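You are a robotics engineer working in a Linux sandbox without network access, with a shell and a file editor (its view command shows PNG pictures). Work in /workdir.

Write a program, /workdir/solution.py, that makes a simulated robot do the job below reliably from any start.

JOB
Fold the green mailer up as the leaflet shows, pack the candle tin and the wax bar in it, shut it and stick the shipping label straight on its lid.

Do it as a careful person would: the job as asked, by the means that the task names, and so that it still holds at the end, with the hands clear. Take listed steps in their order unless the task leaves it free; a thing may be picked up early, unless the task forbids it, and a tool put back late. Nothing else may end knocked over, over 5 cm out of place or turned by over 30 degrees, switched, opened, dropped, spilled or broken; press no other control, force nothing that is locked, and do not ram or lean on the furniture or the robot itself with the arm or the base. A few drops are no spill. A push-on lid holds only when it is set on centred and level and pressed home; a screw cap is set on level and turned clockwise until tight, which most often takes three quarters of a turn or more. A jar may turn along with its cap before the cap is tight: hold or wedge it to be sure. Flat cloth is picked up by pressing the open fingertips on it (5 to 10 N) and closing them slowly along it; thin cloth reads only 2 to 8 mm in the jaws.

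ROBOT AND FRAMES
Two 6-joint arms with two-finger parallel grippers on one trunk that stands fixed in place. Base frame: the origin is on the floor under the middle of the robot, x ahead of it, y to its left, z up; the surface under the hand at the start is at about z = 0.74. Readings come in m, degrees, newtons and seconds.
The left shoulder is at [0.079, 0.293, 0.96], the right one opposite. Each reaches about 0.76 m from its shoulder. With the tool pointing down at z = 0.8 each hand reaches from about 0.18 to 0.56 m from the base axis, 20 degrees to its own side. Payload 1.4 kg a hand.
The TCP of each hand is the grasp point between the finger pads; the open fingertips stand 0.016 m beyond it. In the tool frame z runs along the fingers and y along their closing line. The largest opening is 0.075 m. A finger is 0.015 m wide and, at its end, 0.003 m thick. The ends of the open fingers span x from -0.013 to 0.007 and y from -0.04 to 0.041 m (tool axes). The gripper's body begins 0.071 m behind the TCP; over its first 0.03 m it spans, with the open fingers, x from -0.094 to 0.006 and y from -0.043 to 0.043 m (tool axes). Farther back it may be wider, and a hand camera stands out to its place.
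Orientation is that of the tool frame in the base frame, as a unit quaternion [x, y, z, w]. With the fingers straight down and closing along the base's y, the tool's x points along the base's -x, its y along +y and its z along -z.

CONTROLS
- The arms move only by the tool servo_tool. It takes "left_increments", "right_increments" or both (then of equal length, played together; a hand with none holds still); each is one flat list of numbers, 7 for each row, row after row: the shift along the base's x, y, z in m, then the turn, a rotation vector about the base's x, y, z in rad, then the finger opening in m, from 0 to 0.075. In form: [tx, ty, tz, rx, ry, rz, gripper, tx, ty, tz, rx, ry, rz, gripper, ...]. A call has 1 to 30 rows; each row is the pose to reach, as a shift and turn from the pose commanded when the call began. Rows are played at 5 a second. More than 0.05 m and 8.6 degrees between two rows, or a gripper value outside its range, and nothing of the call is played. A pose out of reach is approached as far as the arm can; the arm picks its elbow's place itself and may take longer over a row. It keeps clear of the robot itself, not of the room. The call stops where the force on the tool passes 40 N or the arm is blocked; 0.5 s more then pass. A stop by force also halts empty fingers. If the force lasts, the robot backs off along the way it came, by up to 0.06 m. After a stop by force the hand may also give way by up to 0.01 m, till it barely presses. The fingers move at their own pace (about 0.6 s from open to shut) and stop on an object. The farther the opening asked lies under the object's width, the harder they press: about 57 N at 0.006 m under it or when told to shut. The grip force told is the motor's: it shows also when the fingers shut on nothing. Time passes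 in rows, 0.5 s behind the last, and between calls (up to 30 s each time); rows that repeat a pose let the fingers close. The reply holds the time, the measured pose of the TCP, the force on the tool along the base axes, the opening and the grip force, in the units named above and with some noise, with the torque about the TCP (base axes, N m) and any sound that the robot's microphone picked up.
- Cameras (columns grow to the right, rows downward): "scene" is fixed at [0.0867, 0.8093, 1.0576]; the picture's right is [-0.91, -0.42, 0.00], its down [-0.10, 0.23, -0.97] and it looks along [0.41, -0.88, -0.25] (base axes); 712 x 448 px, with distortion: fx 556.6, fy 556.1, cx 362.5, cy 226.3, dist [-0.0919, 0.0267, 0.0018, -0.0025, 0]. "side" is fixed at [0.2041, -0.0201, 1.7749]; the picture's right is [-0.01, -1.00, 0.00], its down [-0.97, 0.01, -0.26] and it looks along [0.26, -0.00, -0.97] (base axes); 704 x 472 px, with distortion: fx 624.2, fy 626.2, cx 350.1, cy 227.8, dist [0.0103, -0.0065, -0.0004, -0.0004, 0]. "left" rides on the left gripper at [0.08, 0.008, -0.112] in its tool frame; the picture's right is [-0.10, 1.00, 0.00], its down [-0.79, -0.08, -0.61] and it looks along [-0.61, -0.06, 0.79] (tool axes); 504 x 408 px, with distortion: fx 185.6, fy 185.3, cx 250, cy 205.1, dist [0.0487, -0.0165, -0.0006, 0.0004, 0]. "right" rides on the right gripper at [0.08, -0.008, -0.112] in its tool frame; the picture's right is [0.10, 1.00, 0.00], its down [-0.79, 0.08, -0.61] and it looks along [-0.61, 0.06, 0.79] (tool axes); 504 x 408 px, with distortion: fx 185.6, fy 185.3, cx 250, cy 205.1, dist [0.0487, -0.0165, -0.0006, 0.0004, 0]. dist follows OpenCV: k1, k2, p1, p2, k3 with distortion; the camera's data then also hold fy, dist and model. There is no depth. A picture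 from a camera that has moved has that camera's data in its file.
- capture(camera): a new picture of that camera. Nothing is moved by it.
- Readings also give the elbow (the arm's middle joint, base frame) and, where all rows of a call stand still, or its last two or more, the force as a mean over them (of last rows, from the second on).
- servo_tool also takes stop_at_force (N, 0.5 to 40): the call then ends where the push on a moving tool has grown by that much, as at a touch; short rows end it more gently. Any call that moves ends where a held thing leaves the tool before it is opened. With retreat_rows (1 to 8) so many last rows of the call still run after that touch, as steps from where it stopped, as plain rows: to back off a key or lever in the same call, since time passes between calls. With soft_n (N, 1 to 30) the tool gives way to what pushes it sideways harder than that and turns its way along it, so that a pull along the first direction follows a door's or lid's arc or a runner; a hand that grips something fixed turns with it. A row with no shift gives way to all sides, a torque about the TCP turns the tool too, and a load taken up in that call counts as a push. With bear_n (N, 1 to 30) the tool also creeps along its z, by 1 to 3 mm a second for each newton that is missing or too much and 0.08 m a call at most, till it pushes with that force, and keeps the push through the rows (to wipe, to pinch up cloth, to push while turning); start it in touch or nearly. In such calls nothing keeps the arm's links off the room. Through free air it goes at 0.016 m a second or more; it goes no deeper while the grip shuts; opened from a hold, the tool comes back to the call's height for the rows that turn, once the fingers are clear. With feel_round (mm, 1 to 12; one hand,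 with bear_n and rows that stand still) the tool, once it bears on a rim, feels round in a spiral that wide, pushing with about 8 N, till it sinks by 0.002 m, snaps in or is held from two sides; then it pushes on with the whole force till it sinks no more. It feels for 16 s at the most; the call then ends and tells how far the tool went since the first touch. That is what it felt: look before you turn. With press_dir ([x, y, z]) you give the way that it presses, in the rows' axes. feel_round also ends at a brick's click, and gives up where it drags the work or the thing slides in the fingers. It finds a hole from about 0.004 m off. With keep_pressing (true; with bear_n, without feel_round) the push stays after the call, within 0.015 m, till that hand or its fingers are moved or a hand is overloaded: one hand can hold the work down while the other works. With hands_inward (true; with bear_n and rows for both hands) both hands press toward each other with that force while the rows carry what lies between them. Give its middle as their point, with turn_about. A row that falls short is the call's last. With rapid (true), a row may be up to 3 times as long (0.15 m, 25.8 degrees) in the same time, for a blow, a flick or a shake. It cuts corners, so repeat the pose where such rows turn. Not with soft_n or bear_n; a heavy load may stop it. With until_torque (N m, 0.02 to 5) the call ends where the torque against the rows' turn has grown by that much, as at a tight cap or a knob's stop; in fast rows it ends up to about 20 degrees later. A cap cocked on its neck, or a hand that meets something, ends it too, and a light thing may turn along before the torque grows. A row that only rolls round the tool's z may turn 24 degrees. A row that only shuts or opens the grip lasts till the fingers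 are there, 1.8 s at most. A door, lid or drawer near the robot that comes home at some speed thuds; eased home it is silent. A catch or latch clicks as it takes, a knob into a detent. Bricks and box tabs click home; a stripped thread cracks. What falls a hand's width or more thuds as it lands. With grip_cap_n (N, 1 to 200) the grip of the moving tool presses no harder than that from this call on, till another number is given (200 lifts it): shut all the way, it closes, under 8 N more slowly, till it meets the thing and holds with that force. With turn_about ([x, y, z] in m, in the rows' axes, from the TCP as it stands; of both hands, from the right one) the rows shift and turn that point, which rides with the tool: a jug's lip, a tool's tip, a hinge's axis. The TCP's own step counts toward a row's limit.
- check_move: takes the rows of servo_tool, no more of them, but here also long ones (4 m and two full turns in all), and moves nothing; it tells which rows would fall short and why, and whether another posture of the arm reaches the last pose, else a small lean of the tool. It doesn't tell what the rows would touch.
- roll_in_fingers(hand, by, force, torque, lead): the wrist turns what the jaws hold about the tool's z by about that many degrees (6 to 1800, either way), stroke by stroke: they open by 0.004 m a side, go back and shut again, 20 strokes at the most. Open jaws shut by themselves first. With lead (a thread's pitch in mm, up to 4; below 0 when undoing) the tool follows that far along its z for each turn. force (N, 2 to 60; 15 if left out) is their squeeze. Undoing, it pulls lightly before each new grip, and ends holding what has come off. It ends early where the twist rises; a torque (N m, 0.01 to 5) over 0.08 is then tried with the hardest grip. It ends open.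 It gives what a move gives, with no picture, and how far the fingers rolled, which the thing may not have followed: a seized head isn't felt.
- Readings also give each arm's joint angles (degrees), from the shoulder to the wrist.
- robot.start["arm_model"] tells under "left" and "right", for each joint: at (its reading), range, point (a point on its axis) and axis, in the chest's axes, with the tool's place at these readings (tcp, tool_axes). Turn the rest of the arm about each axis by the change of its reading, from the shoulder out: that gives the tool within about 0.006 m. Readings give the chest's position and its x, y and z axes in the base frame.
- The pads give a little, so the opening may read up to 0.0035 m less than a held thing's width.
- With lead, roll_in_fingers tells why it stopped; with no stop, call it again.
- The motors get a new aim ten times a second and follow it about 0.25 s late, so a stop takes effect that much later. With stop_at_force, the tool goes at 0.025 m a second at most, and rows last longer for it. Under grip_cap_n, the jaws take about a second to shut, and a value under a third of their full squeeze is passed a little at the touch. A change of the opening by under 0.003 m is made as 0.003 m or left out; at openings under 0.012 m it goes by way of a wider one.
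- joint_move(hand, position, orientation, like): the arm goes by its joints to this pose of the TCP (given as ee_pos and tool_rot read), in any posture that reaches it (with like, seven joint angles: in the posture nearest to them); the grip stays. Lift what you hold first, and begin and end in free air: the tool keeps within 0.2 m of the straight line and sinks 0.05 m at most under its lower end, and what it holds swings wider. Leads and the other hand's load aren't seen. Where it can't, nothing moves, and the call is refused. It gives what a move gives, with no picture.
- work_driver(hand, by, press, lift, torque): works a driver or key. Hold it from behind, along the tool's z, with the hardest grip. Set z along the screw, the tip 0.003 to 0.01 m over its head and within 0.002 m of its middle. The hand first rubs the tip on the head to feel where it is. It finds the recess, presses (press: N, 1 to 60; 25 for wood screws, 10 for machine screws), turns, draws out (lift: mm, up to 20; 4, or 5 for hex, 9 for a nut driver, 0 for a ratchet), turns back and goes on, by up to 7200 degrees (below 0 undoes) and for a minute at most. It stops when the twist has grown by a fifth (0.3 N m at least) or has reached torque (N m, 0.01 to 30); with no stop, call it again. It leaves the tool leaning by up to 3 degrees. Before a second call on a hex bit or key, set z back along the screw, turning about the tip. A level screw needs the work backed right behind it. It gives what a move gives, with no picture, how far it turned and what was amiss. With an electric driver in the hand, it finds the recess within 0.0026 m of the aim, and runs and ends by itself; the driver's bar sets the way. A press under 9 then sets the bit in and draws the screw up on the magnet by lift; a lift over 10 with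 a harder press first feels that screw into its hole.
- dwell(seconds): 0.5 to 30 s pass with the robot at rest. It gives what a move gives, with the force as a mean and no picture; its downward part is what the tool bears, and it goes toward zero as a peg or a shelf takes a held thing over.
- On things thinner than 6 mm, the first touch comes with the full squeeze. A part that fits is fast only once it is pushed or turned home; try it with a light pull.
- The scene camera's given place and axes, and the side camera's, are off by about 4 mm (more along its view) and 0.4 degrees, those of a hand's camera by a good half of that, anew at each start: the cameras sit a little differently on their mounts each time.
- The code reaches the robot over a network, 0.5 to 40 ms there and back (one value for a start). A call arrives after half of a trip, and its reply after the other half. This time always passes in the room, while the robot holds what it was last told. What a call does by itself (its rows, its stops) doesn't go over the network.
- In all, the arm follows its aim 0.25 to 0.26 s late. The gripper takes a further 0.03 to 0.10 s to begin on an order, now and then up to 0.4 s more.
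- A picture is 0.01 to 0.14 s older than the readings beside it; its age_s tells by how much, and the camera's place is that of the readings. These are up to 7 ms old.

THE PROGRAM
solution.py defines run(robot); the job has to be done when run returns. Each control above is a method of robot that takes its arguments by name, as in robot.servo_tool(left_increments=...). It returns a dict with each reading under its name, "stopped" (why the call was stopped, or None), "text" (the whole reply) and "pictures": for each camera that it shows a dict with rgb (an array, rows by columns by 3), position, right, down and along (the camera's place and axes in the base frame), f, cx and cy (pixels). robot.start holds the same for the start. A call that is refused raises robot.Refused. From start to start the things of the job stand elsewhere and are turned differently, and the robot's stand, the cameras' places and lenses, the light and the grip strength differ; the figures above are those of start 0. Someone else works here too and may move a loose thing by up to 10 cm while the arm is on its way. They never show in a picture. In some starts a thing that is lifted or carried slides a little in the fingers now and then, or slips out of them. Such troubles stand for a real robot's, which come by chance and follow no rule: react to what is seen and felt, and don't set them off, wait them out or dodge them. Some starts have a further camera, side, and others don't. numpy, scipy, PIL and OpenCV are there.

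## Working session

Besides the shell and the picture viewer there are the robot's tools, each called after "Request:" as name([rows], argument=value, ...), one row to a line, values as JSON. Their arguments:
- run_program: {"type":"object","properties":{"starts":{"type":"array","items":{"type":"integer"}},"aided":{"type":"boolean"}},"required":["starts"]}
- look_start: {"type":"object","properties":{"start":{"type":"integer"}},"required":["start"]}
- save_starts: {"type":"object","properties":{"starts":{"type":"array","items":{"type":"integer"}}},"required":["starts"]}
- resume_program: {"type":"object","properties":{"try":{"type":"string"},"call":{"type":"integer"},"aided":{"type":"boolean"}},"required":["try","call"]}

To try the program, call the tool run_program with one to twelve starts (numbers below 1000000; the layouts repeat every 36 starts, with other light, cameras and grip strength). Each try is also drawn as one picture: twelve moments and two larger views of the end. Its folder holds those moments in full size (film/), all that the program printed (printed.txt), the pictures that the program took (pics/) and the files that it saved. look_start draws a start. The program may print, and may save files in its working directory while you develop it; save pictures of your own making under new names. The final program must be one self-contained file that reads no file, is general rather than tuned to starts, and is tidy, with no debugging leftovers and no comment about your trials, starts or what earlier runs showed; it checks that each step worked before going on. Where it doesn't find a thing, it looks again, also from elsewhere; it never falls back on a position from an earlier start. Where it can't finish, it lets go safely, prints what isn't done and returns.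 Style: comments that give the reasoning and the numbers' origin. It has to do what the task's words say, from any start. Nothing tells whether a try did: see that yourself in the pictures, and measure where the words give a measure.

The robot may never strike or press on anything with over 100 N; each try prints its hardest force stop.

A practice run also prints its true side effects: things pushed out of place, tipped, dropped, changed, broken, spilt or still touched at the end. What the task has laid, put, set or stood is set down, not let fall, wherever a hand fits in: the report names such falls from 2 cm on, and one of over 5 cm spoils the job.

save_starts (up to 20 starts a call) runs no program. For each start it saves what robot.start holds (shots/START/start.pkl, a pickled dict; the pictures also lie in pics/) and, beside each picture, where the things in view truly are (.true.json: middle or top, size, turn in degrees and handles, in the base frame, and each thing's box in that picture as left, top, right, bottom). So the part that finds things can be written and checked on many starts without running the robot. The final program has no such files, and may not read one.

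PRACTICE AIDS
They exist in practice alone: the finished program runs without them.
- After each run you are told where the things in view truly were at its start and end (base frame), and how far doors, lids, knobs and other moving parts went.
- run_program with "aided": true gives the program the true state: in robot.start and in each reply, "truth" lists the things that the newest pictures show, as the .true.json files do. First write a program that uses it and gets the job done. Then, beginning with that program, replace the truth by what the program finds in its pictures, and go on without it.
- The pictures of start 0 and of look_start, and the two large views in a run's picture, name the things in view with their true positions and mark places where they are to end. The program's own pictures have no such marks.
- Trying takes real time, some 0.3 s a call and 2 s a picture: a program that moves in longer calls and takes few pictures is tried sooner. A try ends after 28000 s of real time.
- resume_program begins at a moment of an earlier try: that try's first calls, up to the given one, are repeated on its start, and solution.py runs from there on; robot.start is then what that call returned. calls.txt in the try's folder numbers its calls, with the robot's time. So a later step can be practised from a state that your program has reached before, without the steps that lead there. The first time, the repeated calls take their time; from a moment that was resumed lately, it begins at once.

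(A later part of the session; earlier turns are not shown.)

```bash
cd /workdir; sed -n 44,82p src/d_layout.py; cat src/e_fold.py
```

```text
                   [(R, (181, -120, 103), (55, 10, 0)), (R, (177, -62, 106), (55, 10, 0)), (L, (-45, 55, 33), (38, 0, 90))]),
    "shut": Stage(patches((-112, 62, -125, 210)), 445, 60, [-15, -10, -5, 0],
                  [(L, (45, 120, 120), (55, 0, 90)), (R, (45, -120, 120), (55, 0, 90)), (R, (45, -15, 176), (32, 0, 90)),
                   (L, (45, 15, 176), (32, 0, 90)), (R, (-28, -20, 73), (19, 68, -83))]),
}


def cells(points):
    """Index of the map's cells under these points."""
    return tuple(np.clip((points[..., k] - axis[0]) / MAP_CELL + 0.5, 0, len(axis) - 1).astype(int)
                 for k, axis in enumerate((MAP_X, MAP_Y)))


def distance_map(points):
    taken = np.zeros((len(MAP_X), len(MAP_Y)), bool)
    taken[cells(points)] = True
    return MAP_CELL * distance_transform_edt(~taken)


class Layout(Rig):
    """Finds everything on the table, and moves the blank to where it can be folded."""

    def look_round(self, x, y):
        """Pictures of the whole table, with the hands high up and this far ahead and apart."""
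        self.move({hand: [Frame(x, SIGN[hand] * y).pose((0, 0, 215), tool(hand), 75)] for hand in SIGN})
        return [self.picture(camera) for camera in (*self.fixed, L, R)]

    def fit_blank(self, pics):
        """Fit the flat blank in these pictures, wherever it has got to."""
        (x, y, yaw), seen = find_blank(pics)
        if seen < 0.4:
            return False
        box = self.box()
        if np.linalg.norm(box.origin[:2] - (x, y)) > 15 or abs(wrap(box.yaw - yaw)) > 6:
            self.belief.expect("box", (x, y, TABLE, 0, 0, yaw), (8, 8, 0.3, 0.2, 0.2, 3))
        for group in [[p for p in pics if p.camera in self.fixed]] + [[p] for p in pics if p.camera in SIGN]:
            self.belief.fit(group)
        for pic in pics:
            pic.turn, pic.eye = self.belief.camera_pose(pic, self.belief.x)


# ------------------------------------------------------------------------------ folding

LEANING = 68  # the front wall, while the sides are rolled: from 76 on its ears prop the wall tops
HOLD = {L: (58, 36), R: (45, 36)}  # on the front wall: from its middle, and up from its crease
CORNER = vec(6, 0, 16)  # of the fingertips, on the side away from their broad backs


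class Folding(Layout):
    holder = R

    def wall_grip(self, f, wall, floor=0, load=(0, 0, 0), gap=0, hand=None):
        """A hand's hold on the front wall, with wall and floor at these angles to the table."""
        hand = hand or self.holder
        v, up = self.holds.get(hand, HOLD[hand])
        point = (vec(46.5, SIGN[hand] * v, HALF_CARD) - 93 * vec(cos(floor), 0, -sin(floor))
                 - up * vec(cos(wall), 0, -sin(wall)))
        return f.pose(point, tool(hand, 38, 90 - wall, 90), gap, CORNER, load)

    def steer(self, f, wall, press=3):
        """Slide the box to this frame by its front wall, and make up for the lag."""
        way = self.wall_grip(f, wall, load=-press * Z)
        self.move({self.holder: [way]})
        self.nudge(self.holder, 0.8 * self.lag(self.holder, self.goal[self.holder])[:3] * vec(1, 1, 0))

    def follow(self, *cameras, doubt=()):
        """The box is where the hand holds it; pictures tell the rest, and whether it slid in the fingers."""
        hand = self.holder
        if hand not in self.holds:
            return self.look(*cameras, slid=5, doubt=doubt)
        require(self.has_card(hand), "the front wall has left the fingers")
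        v, up = self.holds[hand]
        across = SIGN[hand] * (self.point(hand, Y) - self.point(hand, 0 * Y))
        yaw, wall = heading(across), np.degrees(np.arccos(across[2]))
        origin = self.point(hand, CORNER) - rot(yaw * Z) @ vec(-46.5 - up * cos(wall), SIGN[hand] * v, 0)
        self.belief.expect("front", wall, 2)
        self.belief.loosen("back", 5)
        self.belief.loosen("lid", 1.5)
        self.belief.expect("box", (*origin[:2], TABLE, 0, 0, yaw), (4, 4, 1, 0.8, 0.8, 2))
        self.look(*cameras, doubt=doubt)
        if cameras:
            self.holds[hand] = self.hold_of(hand)

    def has_card(self, hand):
        """A wall of 3 mm reads 2 to 3 in the jaws."""
        return 1 < self.width[hand] < 6

    def hold_of(self, hand):
        """How far from the middle of the front wall, and how far up it, the fingertips are."""
        _, v, z = self.box().local(self.point(hand, CORNER))
        return SIGN[hand] * v, z / sin(self.belief["front"])

    def let_go(self, hand):
        del self.holds[hand]
        self.leave(hand)

    def hold_floor(self):
        """Hold the flat blank down with the left hand."""
        turn = tool(L, 32, 0, 30)
        self.place_blank(25)
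        f = self.box()
        self.move({L: [f.pose((0, 25, 30), turn, SHUT)], R: [f.pose((-73, -139, 35), tool(R, 10), 30, vec(0, -15, 16))]})
        self.look(L, R, *self.fixed, slid=2)
        require(np.linalg.norm(self.box().origin - f.origin) < 20, "the blank was moved")
        self.settle({L: self.box().pose((0, 25, 8), turn, SHUT)}, 1)
        self.press(L, 15)

    def prise_ear(self):
        """Bend the right front ear up by its edge."""
        turn, pad = tool(R, 10), vec(0, -15, 16)
        self.move({R: [self.box().pose((-73, -139, 20), turn, 30, pad)]})
        self.look(R, slid=2)
        f = self.box()
        self.settle({R: f.pose((-73, -136.5, 4), turn, 30, pad)})
        self.press(R, 5, 1)
        start, pull = self.goal[R], self.goal[L]._replace(load=-15 * Z - 7 * f.v)
        self.play({L: [pull._replace(place=pull.place - 19 * f.v)]}, step=3)

        def edge(angle, push, down=0):
            along = cos(angle) * f.v - sin(angle) * Z
            return start._replace(place=start.place + 42 * (f.v - along), load=push * along - down * Z)

        self.play({R: [edge(0, 17, 6)]}, step=6)
        self.play({R: [edge(angle, 17) for angle in (0, 3, 6, 10, 15, 20, 25, 30, 35, 40, 45, 50)]}, step=3)
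        for _ in range(4):
            if self.read[R][0][2] - start.place[2] < 29:  # 45 degrees, which leaves about 20
                self.nudge(R, 4 * Z)
        self.nudge(L, 12 * f.v, load=-17 * Z)
        self.play({R: [edge(35, 8), edge(25, 0)]}, step=8)
        self.nudge(R, -18 * f.v + 15 * Z)
        self.belief.expect("right front ear", 15, 8)
        self.look(R, slid=5)
        require(self.belief["right front ear"] > 12, "the ear stayed down")
        mark()  #dbg

    def start_front(self):
        """Raise the front wall by its ear until it stays clear of the table."""
        def pad(f, reach, wall=0, gap=24, height=None):
            point = vec(-32, -90 - reach * cos(42), reach * sin(42) if height is None else height)
            return f.pose(vec(-46.5, 0, 0) + rot(wall * Y) @ point, 
                          rot(wall * Y) @ tool(R, 45) @ rot(-(3 + wall / 3) * Y), gap, vec(0, -gap / 2, 16),
                          wall / 8 * vec(sin(wall), 0, cos(wall)))

        f = self.box()
        self.settle({R: pad(f, 70, height=6)})
        self.move({R: [pad(f, 50, height=3.5), pad(f, 25, height=6), pad(f, 18, height=9)]}, step=8)
        self.move({R: [pad(f, 18, gap=6)]})
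        self.shut(R, 200)
        require(self.has_card(R), "the fingers missed the ear")
        self.move({R: [pad(f, 18, wall, 0) for wall in (12, 24, 36, 50)]})
        self.move({R: [pad(f, 18, wall, 0) for wall in (35, 18)]})
        self.nudge(R, gap=20)
        self.nudge(R, -35 * self.goal[R].turn[:, 2])
        self.belief.expect("front", 22, 8)
        self.belief.expect("right front ear", 20, 10)

    def take_front(self, upto):
        """Hook a finger behind the front wall's edge, push the wall up and grip it."""
        turn = tool(R, 38, 10, 90)

        def pad(f, angle, depth, push=0, gap=70):
            along, across = vec(cos(angle), 0, -sin(angle)), vec(sin(angle), 0, cos(angle))
            return f.pose(vec(-46.5, -45, 0) - 63 * along, turn, gap, vec(6, gap / 2, 16 - depth),
                          push * along + (1.5 + angle / 22) * across * (depth > 0))

        angle = self.belief["front"]
        self.move({R: [pad(self.box().shifted(-8, -50), angle, -45), pad(self.box().shifted(-8), angle, -20)]})
        self.look(R, *self.fixed, slid=4)
        mark()  #dbg
        f, angle = self.box(), self.belief["front"]
        require(angle > 8, "the front wall stayed down")
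        depth = min(63 * sin(angle) - 3, 12)
        self.settle({R: pad(f.shifted(-8), angle, depth)._replace(load=0 * Z)}, 1)
        steps = [(a, depth, 7, 70) for a in (angle, angle + 5, 30, 37, 45) if angle <= a <= 45]
        steps += [(55, 17, 4, 60), (upto - 12, 22, 0, 45), (upto - 4, 26, 0, 28), (upto, 28, 0, 14)]
        self.move({R: [pad(f, max(a, angle), *rest) for a, *rest in steps]}, step=7)
        self.move({R: [self.wall_grip(f, upto, gap=4, hand=R)]})
        self.belief.expect("front", upto, 3)
        self.grip_front(R)

    def grip_front(self, hand):
        self.shut(hand, 200)
        require(self.has_card(hand), "the fingers missed the front wall")
        self.holder, self.holds[hand] = hand, self.hold_of(hand)

    def raise_front(self):
        """The flat card gives no hold, so the wall is raised in stages: ear, ear's grip, wall's edge."""
        if self.belief["front"] > 50:
            return self.seize_front(R)
        self.hold_floor()
        if self.belief["front"] < 12:
            if self.belief["right front ear"] < 14:
                self.prise_ear()
            self.start_front()
        self.take_front(80)
        self.nudge(L, load=0 * Z)
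        self.nudge(L, 25 * Z + 10 * self.box().v)
        self.follow(L, R, *self.fixed)
        mark()  #dbg

    def stand_off(self):
        """After a mishap with the flat blank: take both hands away, and see how far the work has got."""
        self.retire(L, R)
        self.belief.loosen("right front ear", 6)
        self.look(L, R, *self.fixed, slid=6, doubt=["front", "right front ear"])

    def regain(self):
        """After a mishap with the box in hand: take the free hand away, and grip anew if need be."""
        hand = self.holder
        self.retire(OTHER[hand])
        with suppress(Trouble):
            if hand in self.holds:
                self.steer(self.box(), 80)
                self.follow(OTHER[hand], *self.fixed, doubt=["back"])
                if np.linalg.norm(vec(*self.holds[hand]) - HOLD[hand]) < 22:
                    return
        self.retire(hand)
        self.look(L, R, *self.fixed, slid=6, doubt=["front", "back"])
        self.seize_front(hand)

    def raise_back(self):
        """Hold the lid down and carry the floor up and over it."""
        self.steer(self.places["back"], 80)
        self.follow(L, *self.fixed)
        f, hold = self.box(), tool(L, 45, 0, 45)
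        self.move({L: [f.pose((155, 50, 30), hold, SHUT)]})
        self.settle({L: f.pose((155, 50, 10), hold, SHUT)}, 1)
        self.press(L, 18)

        def over(floor, pushing=True):
            along, across = vec(cos(floor), 0, -sin(floor)), vec(sin(floor), 0, cos(floor))
            return self.wall_grip(f, 80 + 0.22 * floor, floor, 3 * along + pushing * floor / 13 * across)

        self.move({R: [over(a) for a in (15, 30, 45, 60, 75, 90)]})
        self.move({R: [over(a) for a in (100, 109)]})
        self.move({R: [over(a, False) for a in (100, 85, 70, 55)]})
        self.nudge(L, load=0 * Z)
        self.play({L: [self.goal[L]._replace(place=self.goal[L].place + shift)
                       for shift in (15 * Z + 10 * f.v, 60 * Z + 130 * f.v)]})
        self.move({R: [over(a, False) for a in (40, 20)] + [self.wall_grip(f, 80)]})
        self.move({R: [self.wall_grip(f, a, load=(70 - a) / 7 * Z) for a in (92, 104, 117)]})
        self.move({R: [self.wall_grip(f, a, load=-3 * Z) for a in (104, 90, LEANING)]})
        self.belief.expect("back", 49, 8)
        self.belief.loosen("lid", 5)
        self.follow(L, *self.fixed, doubt=["back"])
        require(self.belief["back"] > 34, "the back wall stayed down")
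        mark()  #dbg

    def fold_ear(self, hand, wall, place):
        """Push an ear round with one fingertip, far enough for it to stay."""
        def behind(ear, reach=27, off=6, force=0, up=0):
            angle = self.belief[wall] + (end > 0) * min(ear / 6, 6)
            hinge, inward = vec(end * cos(angle), 0, sin(angle)), vec(-end * sin(angle), 0, cos(angle))
            along, face = cos(ear) * s * Y + sin(ear) * inward, sin(ear) * s * Y - cos(ear) * inward
            point = vec(end * 46.5, s * 90, up) + (20 if end > 0 else 26) * hinge + reach * along + off * face
            turn = tool(hand, 42, min(25, ear / 2.4)) if end > 0 else tool(hand, 28, max(0, 18 - ear / 5), -60)
            return self.box().pose(point, turn, SHUT, load=-force * face)

        s, (end, clear, high) = SIGN[hand], (1, 26, 9) if wall == "back" else (-1, 20, 4)
        self.steer(place, LEANING)
        self.follow()
        if self.belief[f"{hand} {wall} ear"] < 55:
            self.move({hand: [behind(0, 70, 20, up=55)]})
            self.follow(hand, *self.fixed)
            self.track({hand: [behind(0, reach, clear, up=high) for reach in (60, 42, 27)]
                        + [behind(ear, force=1.5) for ear in range(0, 141, 20)]})
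            self.move({hand: [behind(90), behind(70, off=14), behind(60, 45, 25, up=50), behind(60, 45, 35, up=85)]})
            self.belief.expect(f"{hand} {wall} ear", 72, 6)
        mark()  #dbg

    def finger(self, f, hand, v, z, lean, gap=SHUT, push=(0, 0)):
        """The tip of the inner finger at this place across a side wall."""
        s = SIGN[hand]
        return f.pose((-5, s * v, z), tool(hand, lean), gap, vec(0, -s * gap / 2, 16), (0, s * push[0], push[1]))

    def raise_outer(self, hand, wall):
        """Lift the box, and set it down with the side flap on a finger."""
        f, holder = self.box(), self.holder
        aside = f.shifted(v=-60 * SIGN[hand], z=115)
        self.move({holder: [self.wall_grip(f.shifted(z=60), wall - 2), self.wall_grip(aside, wall - 2)],
                   hand: [self.finger(f, hand, 205, z, 45) for z in (110, 80)]})
        self.track({holder: [self.wall_grip(g, wall - 2) for g in (aside, f.shifted(z=115))]
                    + [self.wall_grip(f.shifted(z=z), wall) for z in (78, 46, 20, 9, 8, 8)],
                    hand: [self.finger(f, hand, *row) for row in (
                        (205, 28, 45), (200, 28, 45), (180, 25, 45), (160, 25, 45), (148, 28, 45),
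                        (137, 38, 45), (120, 48, 42), (101, 54, 38, SHUT, (-1, 0)))]})
        self.press(holder, 6, 2)

    def roll(self, hand, wall):
        """Roll the inner wall over the ears."""
        def sweep(*rows):
            self.follow()
            self.track({hand: [self.finger(self.box(), hand, *row) for row in rows]}, step=10)

        mark()  #dbg
        if wall == LEANING:
            self.turn_front(84)
        sweep((99, 106, 35), (79, 105, 30, SHUT, (-1, 0)), (63, 97, 22, 46), (51, 82, 16, 62))
        if wall == LEANING:
            self.turn_front(LEANING)
        sweep((48, 65, 12, 58), (48, 51, 10, 53), (50, 38, 7, 48), (54, 26, 4, 42), (62, 18, 1, 33),
              (72, 17, 0, 23), (79, 22, -1, 18))
        self.latch(hand)

    def turn_front(self, *angles):
        """Turn the front wall about its crease, from where the hand now presses it down."""
        self.follow()
        f, start = self.box(), self.goal[self.holder]
        hinge, ways = start.place + f.at(-46.5, 0, HALF_CARD) - self.point(self.holder, 0 * Z), []
        for angle in angles:
            turn = rot((angle - self.belief["front"]) * f.v)
            ways.append(start._replace(place=hinge + turn @ (start.place - hinge), turn=turn @ start.turn))
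        self.play({self.holder: ways})

    def latch(self, hand):
        """Click the inner wall's tab into the floor.

        A firm pinch drags the tab across the floor to its slot.  A light one then lets the pads
        slide, so that they pull the inner wall down beside the outer one.
        """
        clicks = self.clicks
        for _ in range(3):
            for gap, cap in ((0, 16), (14, 16), (0, 6)):
                self.track({hand: [self.finger(self.box(), hand, 90 - gap / 2, 26, -2, gap)]}, grip_cap_n=cap)
            require(6 < self.width[hand] < 15, f"the {hand} inner wall did not come down")  # three plies
            for _ in range(7):
                if self.clicks == clicks:
                    self.nudge(hand, -2.5 * Z, load=-7 * Z)
            self.nudge(hand, load=0 * Z, gap=18)
            if self.clicks > clicks:
                break
        else:
            raise Trouble(f"the {hand} tab did not click")
        for part, angle in (("outer", 89.5), ("top", 80), ("inner", 99), ("front ear", 89), ("back ear", 89)):
            self.belief.expect(f"{hand} {part}", angle, 1)
        self.nudge(hand, gap=26)
        self.nudge(hand, 75 * Z)
        mark()  #dbg

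    def fold_side(self, hand):
        """Ears, outer wall, inner wall.  Once a side is done, the front wall can stand upright."""
        wall, ears = LEANING if hand == L else 91, [f"{hand} front ear", f"{hand} back ear"]
        self.fold_ear(hand, "back", self.places[L if hand == L else "ear"])
        self.fold_ear(hand, "front", self.places[hand])
        if wall != LEANING:
            self.steer(self.places[hand], 98)
            self.steer(self.places[hand], wall)
        self.follow(hand, *self.fixed, doubt=ears)
        require(min(self.belief[ear] for ear in ears) > 45, f"a {hand} ear stayed out")
        self.raise_outer(hand, wall)
        self.roll(hand, wall)

    def seize_front(self, hand):
        """Take hold of the raised front wall from above."""
        def over(height, gap=40):
            way = self.wall_grip(self.box(), self.belief["front"], gap=gap, hand=hand)
            return way._replace(place=way.place - height * way.turn[:, 2])

        self.move({hand: [self.box().pose((-30, SIGN[hand] * 130, 110), tool(hand, 30, 10, 45), 26), over(65)]})
        self.follow(hand, *self.fixed)
        self.track({hand: [over(55), over(30), over(8), over(0, 20)]})
        self.grip_front(hand)

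    def change_hands(self):
        """Pass the front wall from the right hand to the left."""
        if L not in self.holds:
            self.seize_front(L)
        if R in self.holds:
            self.let_go(R)
        self.nudge(L, load=-3 * Z)
        self.move({R: [self.box().pose((-40, -160, 115), tool(R, 30, 0, 0), SHUT)]})
        mark()  #dbg

    def stand_back(self):
        """Push the back wall upright from behind, where its ears snap under the wall tops.

        The lid's crease would give way before that, so the last push is made on the wall itself.
        """
        def behind(wall, high, v=62, off=7, lean=10, force=0):
            along, across = vec(cos(wall), 0, sin(wall)), vec(sin(wall), 0, -cos(wall))
            return self.box().pose(vec(46.5, -v, HALF_CARD) + high * along + off * across,
                                   tool(R, 55, lean), SHUT, load=-force * across)

        self.steer(self.places["stand"], 90, 5)
        self.follow(R, *self.fixed)
        wall = self.belief["back"]
        self.move({R: [self.finger(self.box(), R, 170, 130, 45), behind(wall, 165, 175, 35)]})
        self.track({R: [behind(wall, 165, 120, 35), behind(wall, 165, 62, 30)]
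                    + [behind(angle, 165) for angle in np.linspace(wall, 72, 3)]
                    + [behind(74, high, lean=lean) for high, lean in ((130, 0), (95, -10), (60, -15))]})
        self.nudge(self.holder, load=self.goal[self.holder].load + 5 * self.box().u)
        for angle in (80, 86, 92, 98, 104):
            self.track({R: [behind(angle, 58, lean=-10, force=7)]}, 0)
        self.nudge(self.holder, load=-3 * Z)
        self.move({R: [self.box().pose(point, tool(R, 55, -5), SHUT) for point in ((65, -66, 60), (75, -150, 110))]})
        self.belief.expect("back", 91, 1)
        self.belief.expect("lid", 0, 4)
        self.follow(R, *self.fixed, doubt=["back", "lid"])
        require(self.belief["back"] > 80, "the back wall did not snap upright")
        self.belief.expect("back", 91, 1)

    def set_down(self):
        """Leave the box where it is to be packed and shut."""
        self.move({R: [Frame(330, min(self.belief["y"], self.places["shut"].origin[1]) - 250).pose((0, 0, 170), tool(R, 20), SHUT)]})
        self.steer(self.places["shut"], 91)
        self.follow()
        self.let_go(L)
        self.look(L, *self.fixed, slid=3, doubt=["front"])
        require(self.belief["front"] > 80, "the front wall did not snap upright")
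        self.belief.expect("front", 90, 1)
        mark()  #dbg

    def put_back(self):
        """Bring the open box back if it has strayed from its place."""
        box, place = self.box(), self.places["shut"]
        if np.linalg.norm(box.origin - place.origin) > 30 or abs(wrap(box.yaw - place.yaw)) > 12:
            self.seize_front(L)
            self.set_down()

    def stand_up(self):
        self.stand_back()
        self.set_down()

    def fold(self):
        attempt(self.raise_front, self.stand_off, 6)
        for step in (self.raise_back, lambda: self.fold_side(L), self.change_hands, lambda: self.fold_side(R),
                     self.stand_up):
            attempt(step, self.regain)
```

```bash
cd /workdir; cat src/f_pack.py src/g_shut.py src/h_label.py
```

```text
# ------------------------------------------------------------------------------ packing

class Packing(Folding):

    def pick(self, thing):
        """Take a thing up with the left hand, which leans as it will have to in the box."""
        self.move({L: [self.box().pose((-60, 200, 130), tool(L, 0, 25), 60)]})
        for _ in range(5):
            grip = self.grip_for(thing, self.spots[thing])
            if not grip:
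                self.shove(thing)
            elif self.take_up(thing, *grip):
                return self.nudge(L, 70 * Z)
        raise Trouble(f"the {thing} could not be taken up")

    def put_in(self, thing, v):
        """Set the held thing on the floor of the box; the lid's face guides it down."""
        def grip(u, z, gap=0):
            return self.at_thing(self.box().shifted(u, v), z, gap)

        self.move({L: [self.at_thing(self.box().shifted(-50, 200), 125, 0), grip(-15, 115)]})
        self.look(L, *self.fixed, slid=3)
        self.track({L: [grip(4, z) for z in (95, 90, 70, 45, 22)]})
        self.press(L, 1)
        require(self.has(thing) and self.point(L)[2] < TABLE + 25, f"the {thing} did not reach the floor of the box")
        del self.holds[L]
        gap = WIDTH[thing] + 7
        self.nudge(L, gap=gap)
        self.track({L: [grip(2, 35, gap), grip(-5, 70, gap), grip(-15, 115, gap)]})

    def lies_inside(self, thing):
        """The front wall hides half of a thing, and the rest is in the shade, so only its own colour counts.

        Inside, the tin shows 1000 mm squared of gold (the card's cut edges 300), the wax 500 of purple.
        """
        self.move({L: [self.at_thing(self.box().shifted(-15), 115, 60)]})
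        pic = self.look(L, *self.fixed, slid=5)[0]
        colour, least = ("gold", 600) if thing == TIN else ("purple", 150)
        inside = self.box().place(level_grid(np.arange(-40, 41), np.arange(-75, 76), TOP[thing]))
        print('  inside', thing, pic.sample(pic.colours[colour], pic.project(inside)).sum().round())  #dbg
        return pic.sample(pic.colours[colour], pic.project(inside)).sum() > least

    def pack_one(self, thing, v):
        if L in self.holds or not self.lies_inside(thing):
            if L not in self.holds:
                self.put_back()
                self.pick(thing)
            self.put_in(thing, v)
            require(self.lies_inside(thing), f"the {thing} is not seen in the box")
        mark()  #dbg

    def lift_clear(self):
        """After a mishap in packing: lift the thing if the hand still has it, else take the hand away."""
        if self.holds.get(L) in WIDTH and self.has(self.holds[L]):
            self.nudge(L, (TABLE + 125 - self.point(L)[2]) * Z)
        else:
            self.retire(L)

    def pack(self):
        for thing, v in ((TIN, -28), (WAX, 35)):
            attempt(lambda: self.pack_one(thing, v), self.lift_clear, 5)


# ------------------------------------------------------------------------------ shutting

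class Shutting(Packing):

    def at_wing(self, hand, wing, gap, reach=30, lid=0, up=56, off=0):
        """The near fingertip on the outer face of a wing; the far one is behind the lid."""
        s = SIGN[hand]
        point = vec(-reach * sin(wing) + off * cos(wing), s * (82.5 + reach * cos(wing) + off * sin(wing)), up)
        return self.box().pose(vec(45, 0, 64.5) + rot(-lid * Y) @ point, tool(hand, 55, 0.7 * lid, 90), gap,
                               vec(-6, -s * gap / 2, 16))

    def crease_wing(self, hand):
        """Push a wing round, then pinch it flat against the lid, so that it stays well folded."""
        self.move({hand: [self.at_wing(hand, 0, 20, 80, up=100), self.at_wing(hand, 0, 20, 75, off=25)]})
        self.settle({hand: self.at_wing(hand, 0, 20, off=25)}, 1)
        self.track({hand: [self.at_wing(hand, wing, gap, off=4) for wing, gap in (
            (0, 20), (30, 30), (60, 45), (90, 48), (120, 42), (145, 32), (165, 20), (174, 10))]})
        self.shut(hand, 20)
        self.track({hand: [self.at_wing(hand, wing, gap, off=4) for wing, gap in ((150, 32), (120, 44), (90, 50), (60, 50))]})
        self.move({hand: [self.at_wing(hand, 20, 50, 60, up=70)]})
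        self.belief.expect(f"{hand} wing", 92, 3)
        self.creased.add(hand)

    def at_tuck(self, hand, lid, tuck, reach, gap, ahead=None, push=0, press=0):
        """Fingertips so far along the tuck flap; they push the lid shut, or press it on its crease."""
        turn = rot(-lid * Y)
        point = vec(45, SIGN[hand] * 15, 64.5) + turn @ (89.5 * Z + rot(-tuck * Y) @ Z * reach)
        return self.box().pose(point, tool(hand, 32, lid + tuck if ahead is None else ahead, 90), gap,
                               load=turn @ vec(-push, 0, -press))

    def hold_tuck(self, hand):
        """Steady the box by the tuck flap, and hold it upright."""
        def near(reach, ahead=0, gap=40):
            return self.at_tuck(hand, lid, tuck, reach, gap, min(lid + tuck + ahead, 75))

        lid, tuck = self.belief["lid"], self.belief["tuck"]
        self.move({hand: [self.box().pose((20, SIGN[hand] * 130, 240), tool(hand, 32, 15, 75), 40), near(85, 15)]})
        self.look(hand, *self.fixed, slid=3)
        self.track({hand: [near(70, 10), near(45, 4), near(22), near(22)]})
        self.shut(hand, 30)
        require(self.has_card(hand), "the fingers missed the tuck flap")
        self.move({hand: [self.at_tuck(hand, 0, 0, 22, 0, press=3)]})
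        for name in ("lid", "tuck"):
            self.belief.expect(name, 0, 3)

    def pin(self, hand):
        """Pin the box with one fingertip on a side wall and the other outside it, clear of the lid."""
        def corner(back):
            way = self.box().pose((-22, SIGN[hand] * 88, 67), tool(hand, 50), 12, vec(0, -SIGN[hand] * 6, 16))
            return way._replace(place=way.place - back * way.turn[:, 2])

        self.move({hand: [corner(80), corner(25)]})
        if self.fold_to:
            self.look(hand, *self.fixed, slid=3)
        else:
            self.look(hand, *self.fixed, slid=3, doubt=["left wing", "right wing"])
            self.creased = {side for side in SIGN if self.belief[side + " wing"] > 70}
            require(len(self.creased) == 2, "a wing stayed out")
        self.track({hand: [corner(back) for back in (20, 12, 6, 2, 1)]})
        self.press(hand, 20, 1)
        require(self.point(hand)[2] > TABLE + 52, "the finger missed the side wall")

    def crease_tuck(self, hand):
        """Break the held flap's crease; the wrist turns by 80 degrees, and the lid leans back for the rest.

        Bending a crease backwards undoes its set, so the way back keeps the flap well folded.
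        """
        for way in (((-4, 20), (-10, 45), (-16, 70), (-22, 92), (-28, 110)), ((-10, 80), (5, 62), (15, 52), (25, 43))):
            self.move({hand: [self.at_tuck(hand, lid, tuck, 22, 0) for lid, tuck in way]}, step=10)
        self.leave(hand, 36, 45)
        self.belief.expect("tuck", 50, 5)
        self.belief.expect("lid", 14, 5)
        mark()  #dbg

    def crease_lid(self, hand):
        """Push the lid down once with the flap outside, so that it stays more than half shut.

        The push is made on the pinned side, where it has little leverage to turn the box.
        """
        def behind(lid, reach=70, off=5):
            point = vec(45, -SIGN[hand] * 25, 64.5) + rot(-lid * Y) @ vec(off, 0, reach)
            return self.box().pose(point, tool(hand, 42, 10, 90), SHUT, vec(6, 0, 16))

        lid = self.belief["lid"]
        self.move({hand: [self.box().pose((-70, 0, 215), tool(hand, 40, 35, 90), SHUT), behind(lid, 135, 20)]})
        self.track({hand: [behind(lid, 100, 22), behind(lid, 75, 18)]
                    + [behind(angle) for angle in np.linspace(lid, 84, 7)]})
        self.move({hand: [behind(angle) for angle in (70, 55, 40)]})
        self.belief.expect("lid", 55, 5)
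        mark()  #dbg

    def on_lid(self, hand, lid, point, finger, load):
        """The near (1) or far (-1) fingertip at this point of the lid's frame, pushing with this load.

        The jaws are so wide that only one finger touches the card at a time.
        """
        s, turn = SIGN[hand], rot(-lid * Y)
        return self.box().pose(vec(45, -s * 22, 64.5) + turn @ point, tool(hand, 32, 14, 90), 64,
                               vec(6, -finger * s * 32, 16), turn @ load)

    def lead_tuck(self, hand, fold):
        """Lead the tuck flap in behind the front wall with the near fingertip, which clings to it.

        The flap's tip clears the wall from 111 degrees on, with the lid at under 54.  It must not be
        folded much further: its spring is what keeps the lid shut, and after 135 too little is left.
        """
        def on_flap(lid, tuck, above=0):
            turn = rot(-tuck * Y)
            push = np.interp(tuck, (55, 110), (0.5, 3)) * (above == 0)
            point = 89.5 * Z + turn @ vec(2 + above, 0, np.interp(tuck, (55, 100), (38, 31)))
            return self.on_lid(hand, lid, point, 1, -push * turn @ X)

        self.move({hand: [on_flap(self.belief["lid"], self.belief["tuck"], above) for above in (55, 25)]})
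        self.look(hand, *self.fixed, slid=4, doubt=["lid"])
        lid, tuck = self.belief["lid"], self.belief["tuck"]
        way = [(lid, tuck, above) for above in (14, 7, 0)]
        way += [(np.interp(angle, (60, 100), (lid, 45)), angle) for angle in (60, 70, 80, 90, 100) if angle > tuck]
        self.track({hand: [on_flap(*step) for step in way]}, step=6)
        self.belief.expect("lid", 45, 5)  #dbg
        self.belief.expect("tuck", 100, 8)  #dbg
        self.look(hand, *self.fixed, slid=1)  #dbg
        print('  flap', ints([self.belief["lid"], self.belief["tuck"]]), [self.robot.fresh.get(k, {}).get('now') for k in ('lid', 'tuck')])  #dbg
        way = [(45, fold - 10), (45, fold - 5), (45, fold), (50, fold), (56, fold), (62, fold)]
        self.track({hand: [on_flap(*step) for step in way]}, step=6)

    def press_lid(self, hand):
        """Take the lid down with the far fingertip, while the near one passes over the front wall."""
        self.track({hand: [self.on_lid(hand, lid, vec(2, 0, reach), -1, -push * X) for lid, reach, push in (
            (52, 48, 0), (58, 62, 0), (65, 66, 2), (71, 66, 3), (77, 66, 3), (82, 66, 3), (87, 66, 3))]}, 0.4)
        self.press(hand, 12)

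    def crease_wings(self):
        """Each hand creases the wing on its side while the other holds the tuck flap; the right one last."""
        if R not in self.creased:
            self.move({R: [self.box().pose((0, -170, 200), tool(R, 30, 0, 60), 20)]})
            self.hold_tuck(L)
            self.crease_wing(R)
            self.leave(L, by=36)
            self.move({L: [self.box().pose((40, 170, 220), tool(L, 40, 10, 90), 20)]})
        self.hold_tuck(R)
        if L not in self.creased:
            self.crease_wing(L)
        mark()  #dbg

    def close_once(self):
        if not self.fold_to:
            self.put_back()
            self.crease_wings()
        self.pin(L)
        if not self.fold_to:
            self.crease_tuck(R)
            self.fold_to = 111
        if self.belief["lid"] < 40:
            self.crease_lid(R)
        if self.belief["lid"] < 64:  # with the lid any lower the flap is inside already
            self.fold_to += 6  # a flap that stayed outside is folded further the next time
            self.lead_tuck(R, self.fold_to)
        else:
            self.move({R: [self.on_lid(R, lid, vec(2, 0, reach), -1, 0 * X) for lid, reach in ((20, 120), (40, 70))]})
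        self.press_lid(R)
        self.leave(R, 64)
        self.leave(L, 12)
        for name, angle in (("lid", 91), ("tuck", 90), ("left wing", 90), ("right wing", 90)):
            self.belief.expect(name, angle, 2)
        self.look(L, R, *self.fixed, slid=6, doubt=["lid", "tuck"])
        require(self.belief["lid"] > 84, "the lid did not stay shut")
        mark()  #dbg

    def see_lid(self):
        self.retire(L, R)
        self.look(L, R, *self.fixed, slid=6, doubt=["lid", "tuck"])

    def close(self):
        self.creased, self.fold_to = set(), 0
        self.move({L: [self.box().pose((-30, 33, 180), tool(L, 0, 30), 40)]})
        attempt(self.close_once, self.see_lid)


# ------------------------------------------------------------------------------ labelling

NEAR_END = vec(-27, 0, 0)  # the fingertips on the label: 12 mm into the 24 that overhang the feeder
ON_LID = (-1, -20)  # the label's middle, as the leaflet has it
LID = 67
DROOP = 5  # of the label, from the fingers that hold it by one end


class Job(Shutting):

    def at_label(self, spot, z, gap=0, u=0, ahead=None):
        """The right hand at the near end of a label whose middle is at this spot."""
        side, flattest = self.label_grip
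        return spot.pose(NEAR_END + vec(u, 0, z), rot(side * Z) @ tool(R, 0, ahead or flattest, -90), gap)

    def choose_label_grip(self):
        """The flattest hold on the label that the wrist allows, at the feeder and over the lid.

        The hand may come from up to 45 degrees to the right; beyond that the fingers' broad backs
        would meet the feeder.
        """
        def room(grip):
            self.label_grip = grip
            ways = [self.at_label(self.spots[LABEL], z, u=u) for u, z in ((0, 76), (-30, 76), (10, 115))]
            ways += [self.at_label(self.box().shifted(*ON_LID), z, u=u, ahead=71) for u, z in ((0, 72), (-20, 76))]
            return min(min(leeway(R, way) for way in ways), 6) * 5 + grip[1] - abs(grip[0] - 20) / 5

        self.label_grip = max([(side, ahead) for side in range(10, 46, 5) for ahead in range(46, 71, 4)], key=room)

    def take_label(self):
        """Pinch the end of the label that overhangs the feeder, and peel it off."""
        spot = self.spots[LABEL]
        x, y, _ = spot.at(-50, 0)
        self.move({R: [Frame(max(x, 345), y).pose((0, 0, 150), tool(R, 0, 20, -20), 60)]})
        spot = self.spots[LABEL] = self.locate(LABEL, [self.picture(R)], spot) or self.search(LABEL, spot)
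        self.choose_label_grip()
        self.move({R: [self.at_label(spot, 125, 32, -25, self.label_grip[1] - 10), self.at_label(spot, 100, 32, -30),
                       self.at_label(spot, 76, 32, -30)]})
        self.track({R: [self.at_label(spot, 76, 32, u) for u in (-30, -22, -12, -4, 0, 0)]})
        self.track({R: [self.at_label(spot, 78)]}, grip_cap_n=20)
        self.track({R: [self.at_label(spot, z, 0, u) for u, z in ((1, 86), (4, 96), (8, 106), (10, 118), (10, 130))]})

    def view_lid(self):
        """Fit the box from straight above the label's place; from there a droop does not look like a turn."""
        self.move({L: [self.box().pose((0, 100, 170), tool(L, 15, 10, -20), SHUT),
                       self.box().pose((10, 45, 150), tool(L, 15, 10, -90), SHUT)]})
        return self.look(L, *self.fixed, slid=3)[0]

    def label_in_hand(self):
        """(u, v, yaw) by which the held label is off the pose that the fingers should give it."""
        side, tip = self.label_grip[0], self.point(R)
        turn = np.array([self.point(R, TIP + axis) - tip for axis in (X, Y, Z)]).T
        turn = turn @ (rot(side * Z) @ tool(R, 0, 90, -90)).T @ rot(DROOP * Y)
        score, *off = match([self.picture(L)], SHEET, tip - turn @ NEAR_END, turn, (16, 24), 1,
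                            np.arange(-30, 30.1, 0.5))
        print('  sheet', self.robot.n, round(score, 2), ints(off))  #dbg
        self.label_held = score > LEAST_SCORE[SHEET]
        require(self.label_held, "the label is not in the fingers")
        return off

    def dab(self, u, v):
        """Press on a spot of the lid with the left fingertips."""
        way = self.box().pose((u, v, LID + 10), tool(L, 22, 15), SHUT)
        self.move({L: [way._replace(place=way.place + 10 * Z)]})
        self.settle({L: way}, 1)
        self.press(L, 8, most=27)

    def lay_label(self):
        """Lay the label on the lid, hold it there with the left hand, and let go."""
        def held(z, gap=0, back=0):
            way = self.at_label(spot, z, gap, ahead=71 - back / 3)
            return way._replace(place=way.place - back * way.turn[:, 2] * vec(1, 1, 0))

        if not self.label_held:
            self.take_label()
        self.view_lid()
        spot = wanted = self.box().shifted(*ON_LID)
        self.move({R: [self.at_label(spot, 135)]})
        for heights in ((115, 108, 108), (108, 108, 108)):  # the second look catches a slide in the fingers
            self.track({R: [held(z) for z in heights]})
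            u, v, yaw = self.label_in_hand()
            spot = Frame(*wanted.origin[:2], wanted.yaw - yaw).shifted(-u, -v)
        self.track({R: [held(z) for z in (108, 104, 100, 96, 90, 85, 80, 76, 73, 72)]})
        self.move({L: [self.box().pose((15, 20, 130), tool(L, 22, 15), SHUT)]})
        self.dab(15, -15)
        self.track({R: [held(72, 8), held(77, 16)] + [held(75, 16, back) for back in (6, 12, 20, 35)]})
        self.label_held = False
        self.move({R: [held(110, 30, 70)]})

    def smooth_label(self):
        """Press the label down from end to end, and see that it lies straight."""
        for u in (-10, -30, 32):
            self.nudge(L, 14 * Z, load=0 * Z)
            self.dab(u, ON_LID[1])
        self.leave(L, SHUT)
        pic, lid = self.view_lid(), self.box().shifted(*ON_LID, LID)
        score, u, v, yaw = match([pic], SHEET, lid.origin, lid.turn, (20, 40), 1, np.arange(-30, 30.1))
        print('  stuck', self.robot.n, round(score, 2), ints([u, v, yaw]))  #dbg
        return score > LEAST_SCORE[SHEET] and abs(yaw) < 8

    def lift_label(self):
        """After a mishap with the label: lift it if the hand still has it, else take the hand away."""
        if self.label_held:
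            self.nudge(R, (TABLE + 135 - self.point(R)[2]) * Z)
        self.retire(*(L,) if self.label_held else (L, R))

    def label(self):
        self.label_held = False
        self.move({R: [self.box().pose((-40, -140, 170), tool(R, 15, 5, 30), 60)]})
        attempt(self.lay_label, self.lift_label)
        require(attempt(self.smooth_label, lambda: self.retire(L)), "the label is not seen lying straight on the lid")

    def withdraw(self):
        """Set down what the left hand still carries, and take both hands away."""
        with suppress(Trouble):
            if self.holds.get(L) in WIDTH:
                self.press(L, 1, 4, 200)
        with suppress(Trouble):
            self.retire(L, R)


def run(robot):
    job = Job(robot)
    steps = {"laying out the blank": job.lay_out, "folding the mailer": job.fold, "packing": job.pack,
             "shutting the lid": job.close, "sticking on the label": job.label}
    for done, step in enumerate(steps.values()):
        try:
            step()
        except Trouble as trouble:
            print(f"Not done: {', '.join(list(steps)[done:])}, because {trouble}.")
            break
    job.withdraw()
```

```bash
cd /workdir; sed -n 150,310p src/b_see.py
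```

```text
        turn, eye = turn @ rot(mount[3:]), eye + turn @ mount[:3]
        if pic.camera in SIGN:
            errors = x[self.at[pic.camera + " offset"]] + x[self.at[pic.camera + " play"]]
            extra, shift = bent(*pic.joints, errors - self.GIVE * pic.strain)
            turn, eye = extra @ turn, extra @ eye + shift + x[self.at[pic.camera + " shift"]]
        return turn, eye

    def take_in(self, pic, place=None, turn=None, load=None):
        """Give a new picture its camera's pose; a hand's picture comes with the tool's reading."""
        if pic.camera in SIGN:
            pic.joints = joint_axes(pic.camera, place, turn)
            pic.strain = strain(*pic.joints, place + turn @ TIP, load)
            kept, at = self.kept(pic.camera, pic.joints[0]), self.at[pic.camera + " play"]
            self.x[at] *= kept
            self.cov[at, :] *= kept
            self.cov[:, at] *= kept
            self.loosen(pic.camera + " play", self.PLAY * np.sqrt(1 - kept ** 2))
            self.posture[pic.camera] = pic.joints[0]
        pic.turn, pic.eye = self.camera_pose(pic, self.x)

    def outline(self, pic):
        """Border points that should stand against the background, with their outward normals."""
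        turns, shifts = poses = self.poses()
        turns, shifts = turns[RIM_PANEL], shifts[RIM_PANEL]
        points = np.einsum("nij,nj->ni", turns, RIM) + shifts
        out, up = np.einsum("nij,nj->ni", turns, RIM_OUT), turns[:, :, 2]
        pixels = pic.project(points)
        along = unit(pic.project(points + np.cross(up, out)) - pixels + 1e-9)
        normals = along[:, ::-1] * vec(1, -1)
        normals *= np.sign(np.sum((pic.project(points + out) - pixels) * normals, 1))[:, None]
        # The cut edges are brown like the table, so the green ends with the face that is seen.
        face = np.sign(np.sum((pic.eye - points) * up, 1))[:, None]
        pixels = pic.project(points + face * up * HALF_CARD)
        good = np.all((pixels > 4) & (pixels < vec(*pic.card.shape[::-1]) - 5), 1)
        good &= np.abs(np.sum(unit(pic.eye - points) * up, 1)) > 0.15
        good &= (face[:, 0] > 0) | (points[:, 2] > self["z"] + 6)  # a wall's foot is lost in shadow
        cut = np.sum((pic.project(points - face * up * HALF_CARD) - pixels) * normals, 1).clip(0)
        for beyond in (1.5, 4):
            rays = pic.rays(pixels + (cut[:, None] + beyond) * normals)
            good[good] = ~meets_card(pic.eye, rays[good], poses)
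        return RIM_PANEL[good], (RIM + face * Z * HALF_CARD)[good], normals[good]

    def slopes(self, pic, panels, points, normals):
        """Pixels of these points, and how far they move along their normals with each value."""
        def pixels(x, poses=None, pose=None):
            turns, shifts = poses or self.poses(x)
            world = np.einsum("nij,nj->ni", turns[panels], points) + shifts[panels]
            return pic.project(world, pose or self.camera_pose(pic, x))

        now, poses = pixels(self.x), self.poses()
        slopes = np.zeros((len(points), len(self.x)))
        for name, at in self.at.items():
            if np.ndim(at) and (name in ("box", "creases") or name.split()[0] == pic.camera):
                for i in at:
                    x = self.x.copy()
                    x[i] += 0.05
                    moved = pixels(x, poses if name.split()[0] == pic.camera else None)
                    slopes[:, i] = np.sum((moved - now) * normals, 1) / 0.05
        return now, slopes

    @staticmethod
    def edges(pic, pixels, normals, reach):
        """Distance along each normal to the nearest step from card to background, or nan."""
        steps = np.arange(-reach.max() - 2, reach.max() + 2.1, 0.5)
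        line = pixels[:, None] + steps[:, None] * normals[:, None]
        green, bare = pic.sample(pic.green, line), pic.sample(pic.bare, line) > 0.9
        windows = np.lib.stride_tricks.sliding_window_view(green, 9, axis=1)
        drop = windows[..., 0] - windows[..., -1]
        good = (windows[..., 0] > 0.13) & bare[:, 8:] & (np.abs(steps[4:-4]) <= reach[:, None])
        score = np.where(good, drop * (1 - 0.3 * np.abs(steps[4:-4]) / reach[:, None]), 0)
        best, rows = score.argmax(1), np.arange(len(pixels))
        window = windows[rows, best]
        share = np.clip((window - window[:, -1:]) / (drop[rows, best, None] + 1e-9), 0, 1)
        return np.where(score.max(1) > 0.12, steps[best] + 0.5 * share.sum(1) - 0.25, np.nan)

    def fit(self, pics):
        """Fit everything to the card's outline in these pictures, coarse to fine.

        Returns the number of outline points that were found where the result has them.
        """
        prior, weight = self.x.copy(), np.linalg.inv(self.cov)
        total, gaps = weight, np.zeros(0)
        for reach in (26, 18, 12, 8, 5, 3, 3):
            rows, gaps = [np.zeros((0, len(prior)))], [[]]
            for pic in pics:
                panels, points, normals = self.outline(pic)
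                if len(points):
                    pixels, slopes = self.slopes(pic, panels, points, normals)
                    likely = 3 + 3 * np.sqrt(np.sum(slopes @ self.cov * slopes, 1))
                    found = self.edges(pic, pixels, normals, np.minimum(likely, reach))
                    rows.append(slopes[np.isfinite(found)])
                    gaps.append(found[np.isfinite(found)])
            rows, gaps, step = np.vstack(rows), np.concatenate(gaps), np.zeros(len(prior))
            for _ in range(4):
                # Neighbours share their errors, so each point counts as good to 1.5 px only.
                trust = 1 / 1.5 ** 2 / (1 + ((gaps - rows @ step) / (reach / 4)) ** 2)
                total = weight + rows.T * trust @ rows
                step = np.linalg.solve(total, rows.T * trust @ gaps + weight @ (prior - self.x))
            self.x += step
            for pic in pics:
                pic.turn, pic.eye = self.camera_pose(pic, self.x)
        self.cov = np.linalg.inv(total)
        return int(np.sum(np.abs(gaps) < 1.5))

    def misfit(self, pics):
        """A function that tells the area, in mm squared, where the pictures and a changed box disagree."""
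        views = []
        for pic in pics:
            size = np.linalg.norm(self["box"][:3] - pic.eye) / pic.focal[0]
            stride = max(1, round(3.5 / size))
            card, bare = pic.card[::stride, ::stride], pic.bare[::stride, ::stride]
            rays = pic.rays(stride * np.argwhere(card | bare)[:, ::-1])
            near = np.linalg.norm(np.cross(unit(rays), self["box"][:3] - pic.eye), axis=1) < 270
            views.append((pic.eye, rays[near], card[card | bare][near], (stride * size) ** 2))

        def area(names, values):
            x = self.x.copy()
            x[[self.at[name] for name in names]] = values
            poses = self.poses(x)
            return sum(np.sum(meets_card(eye, rays, poses) != card) * cell for eye, rays, card, cell in views)

        return area

    def choose(self, pics, names):
        """Take for each of these creases the angle that explains the pictures best.

        Where they show little, the expected angle wins: a degree off it costs 6 mm squared.
        """
        area = self.misfit(pics)
        for name in names:
            angles = self[name] + np.arange(-120, 121, 6)
            angles = angles[(angles > -45) & (angles < (180 if "ear" in name or "wing" in name else 125))]
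            self.expect(name, min(angles, key=lambda a: area([name], a) + 6 * abs(a - self[name])), 4)

    def seek(self, pics):
        """Follow the box if the pictures show it well away from where it should be."""
        area, names = self.misfit(pics), ("x", "y", "yaw")
        best = start = vec(*(self[name] for name in names))
        moves = np.vstack([level_grid((-1, 0, 1), (-1, 0, 1), 0).reshape(-1, 3), 0.3 * Z, -0.3 * Z])
        for step in (80, 40, 40, 20, 20, 10, 10, 10, 5):
            best = min(best + step * moves, key=lambda pose: area(names, pose))
        if np.linalg.norm((best - start) * vec(1, 1, 3)) > 12 and area(names, best) < 0.8 * area(names, start):
            self.expect("box", (*best[:2], TABLE, 0, 0, best[2]), (8, 8, 0.5, 0.5, 0.5, 3))


MAP_CELL = 4.0
MAP_X, MAP_Y = np.arange(-100, 1000, MAP_CELL), np.arange(-700, 800, MAP_CELL)


def from_above(pic, image, height=TABLE):
    """An image of this picture laid on a level plane, on the grid MAP_X by MAP_Y."""
    return pic.sample(image, pic.project(level_grid(MAP_X, MAP_Y, height)))


def find_blank(pics):
    """(x, y, yaw) where the flat blank fits the pictures best, and the share of it that was seen."""
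    votes = sum(from_above(pic, pic.card * 1.0 - pic.bare) for pic in pics).clip(-1, 1)
    shape = cv2.resize((CHART >= 0).astype(np.float32), None, fx=1 / MAP_CELL, fy=1 / MAP_CELL,
                       interpolation=cv2.INTER_AREA)
    shape, middle = np.pad(shape, 8), len(shape) / 2 + 7.5
    best = (-1, None)
```

```bash
cd /workdir; cat replay.py | head -40; cat rs.sh; cat ev.sh; cat sub.py | head -30; wc -l lab.py
```

```text
import pickle,glob,lab,sys,os
from lab import *
def load(f):
    before,P,T=pickle.load(open(f,'rb')); pics=[]
    for cam,rgb,foc,cen,read,joints,strn in P:
        p=Picture(cam,dict(f=foc[0],fy=foc[1],cx=cen[0],cy=cen[1],rgb=rgb,right=read[0][:,0],down=read[0][:,1],along=read[0][:,2],position=read[1]/1000)); p.joints=joints; p.strain=strn; pics.append(p)
    B=Belief({}); x,cov,B.posture=pickle.loads(before)
    keep=np.arange(len(B.x))
    if len(x)<len(B.x): keep=np.setdiff1d(keep,np.r_[B.at['left shift'],B.at['right shift']])
    B.x[keep]=x; B.cov[np.ix_(keep,keep)]=cov
    return B,pics,T
def chain(spec):
    o=[];lo=-1
    for run,hi in spec:
        o+=[f for f in sorted(glob.glob('/workdir/runs/%03d_*/ov/*.pkl'%run)) if lo<int(f[-7:-4])<=hi]; lo=hi
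    return o
def settruth(B,B0,T):
    m=T.get('green mailer')
    if not m or m['tilt']>0: return False
    B.expect('box',(1000*m['centre'][0],1000*m['centre'][1],TABLE,0,0,m['yaw']+90),(.4,.4,.2,.15,.15,.3))
    for s,n in list(LONG.items())[1:]:
        if s in T: B.expect(n,T[s]['now'],.1)
        else: B.expect(n,B0[n],max(B0.spread(n),3 if abs(B0[n])>3 else 1))
    return True
if __name__=='__main__':
  for f in chain([(38,29),(43,59),(46,74),(47,89),(57,114),(59,142),(60,156),(63,300)]):
    B0,pics,T=load(f)
    for p in pics:
        B=Belief({})
        if not settruth(B,B0,T): continue
        if p.camera not in SIGN:
            p.turn,p.eye=B.camera_pose(p,B.x); n=lab._fit(B,[p]); print(f[14:17],f[-7:-4],p.camera,n,B[p.camera][:3],B[p.camera][3:].round(2)*10,'B %.1f lid %.1f tuck %.1f'%(B['back'],B['lid'],B['tuck']))
#!/bin/bash
# rs.sh run start call 'code' : solution.py that resumes ; rs.sh : whole job
if [ -z "$1" ]; then B='begin(robot)'; C='r.lay_out(); mark(); r.fold(); r.pack(); r.close(); r.label(); r.withdraw()'; else B="begin(robot,($1,$2,$3))"; C="$4"; fi
cat > /workdir/solution.py <<F
import sys; sys.path.insert(0,'/workdir')
from lab import *
def run(robot):
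    r=$B
    def job():
        $C
    guard(job)
F
#!/bin/bash
# ev.sh run : failures of each start
for d in /workdir/runs/$(printf %03d $1)_start*; do echo "== ${d##*start}"; grep -h "FAILED\|TROUBLE\|CRASH\|^END\|STOP\|SEEK\|stuck\|Not done" $d/log.txt | sed 's/  */ /g; s/force on tool passed its limit at/F/; s/the //g' | cut -c1-${CUT:-105}; done
def sub(p,*pairs):
    p='/workdir/src/'+p if '/' not in p and p[1]=='_' else p
    s=open(p).read()
    for a,b in zip(pairs[::2],pairs[1::2]):
        assert s.count(a)==1,(p,a,s.count(a)); s=s.replace(a,b)
    open(p,'w').write(s)
def cut(p,a,b,new):
    p='/workdir/src/'+p; s=open(p).read(); assert s.count(a)==1,(a,s.count(a)); i=s.index(a); j=s.index(b,i+1) if b else len(s)
    open(p,'w').write(s[:i]+new+s[j:])
157 lab.py
```

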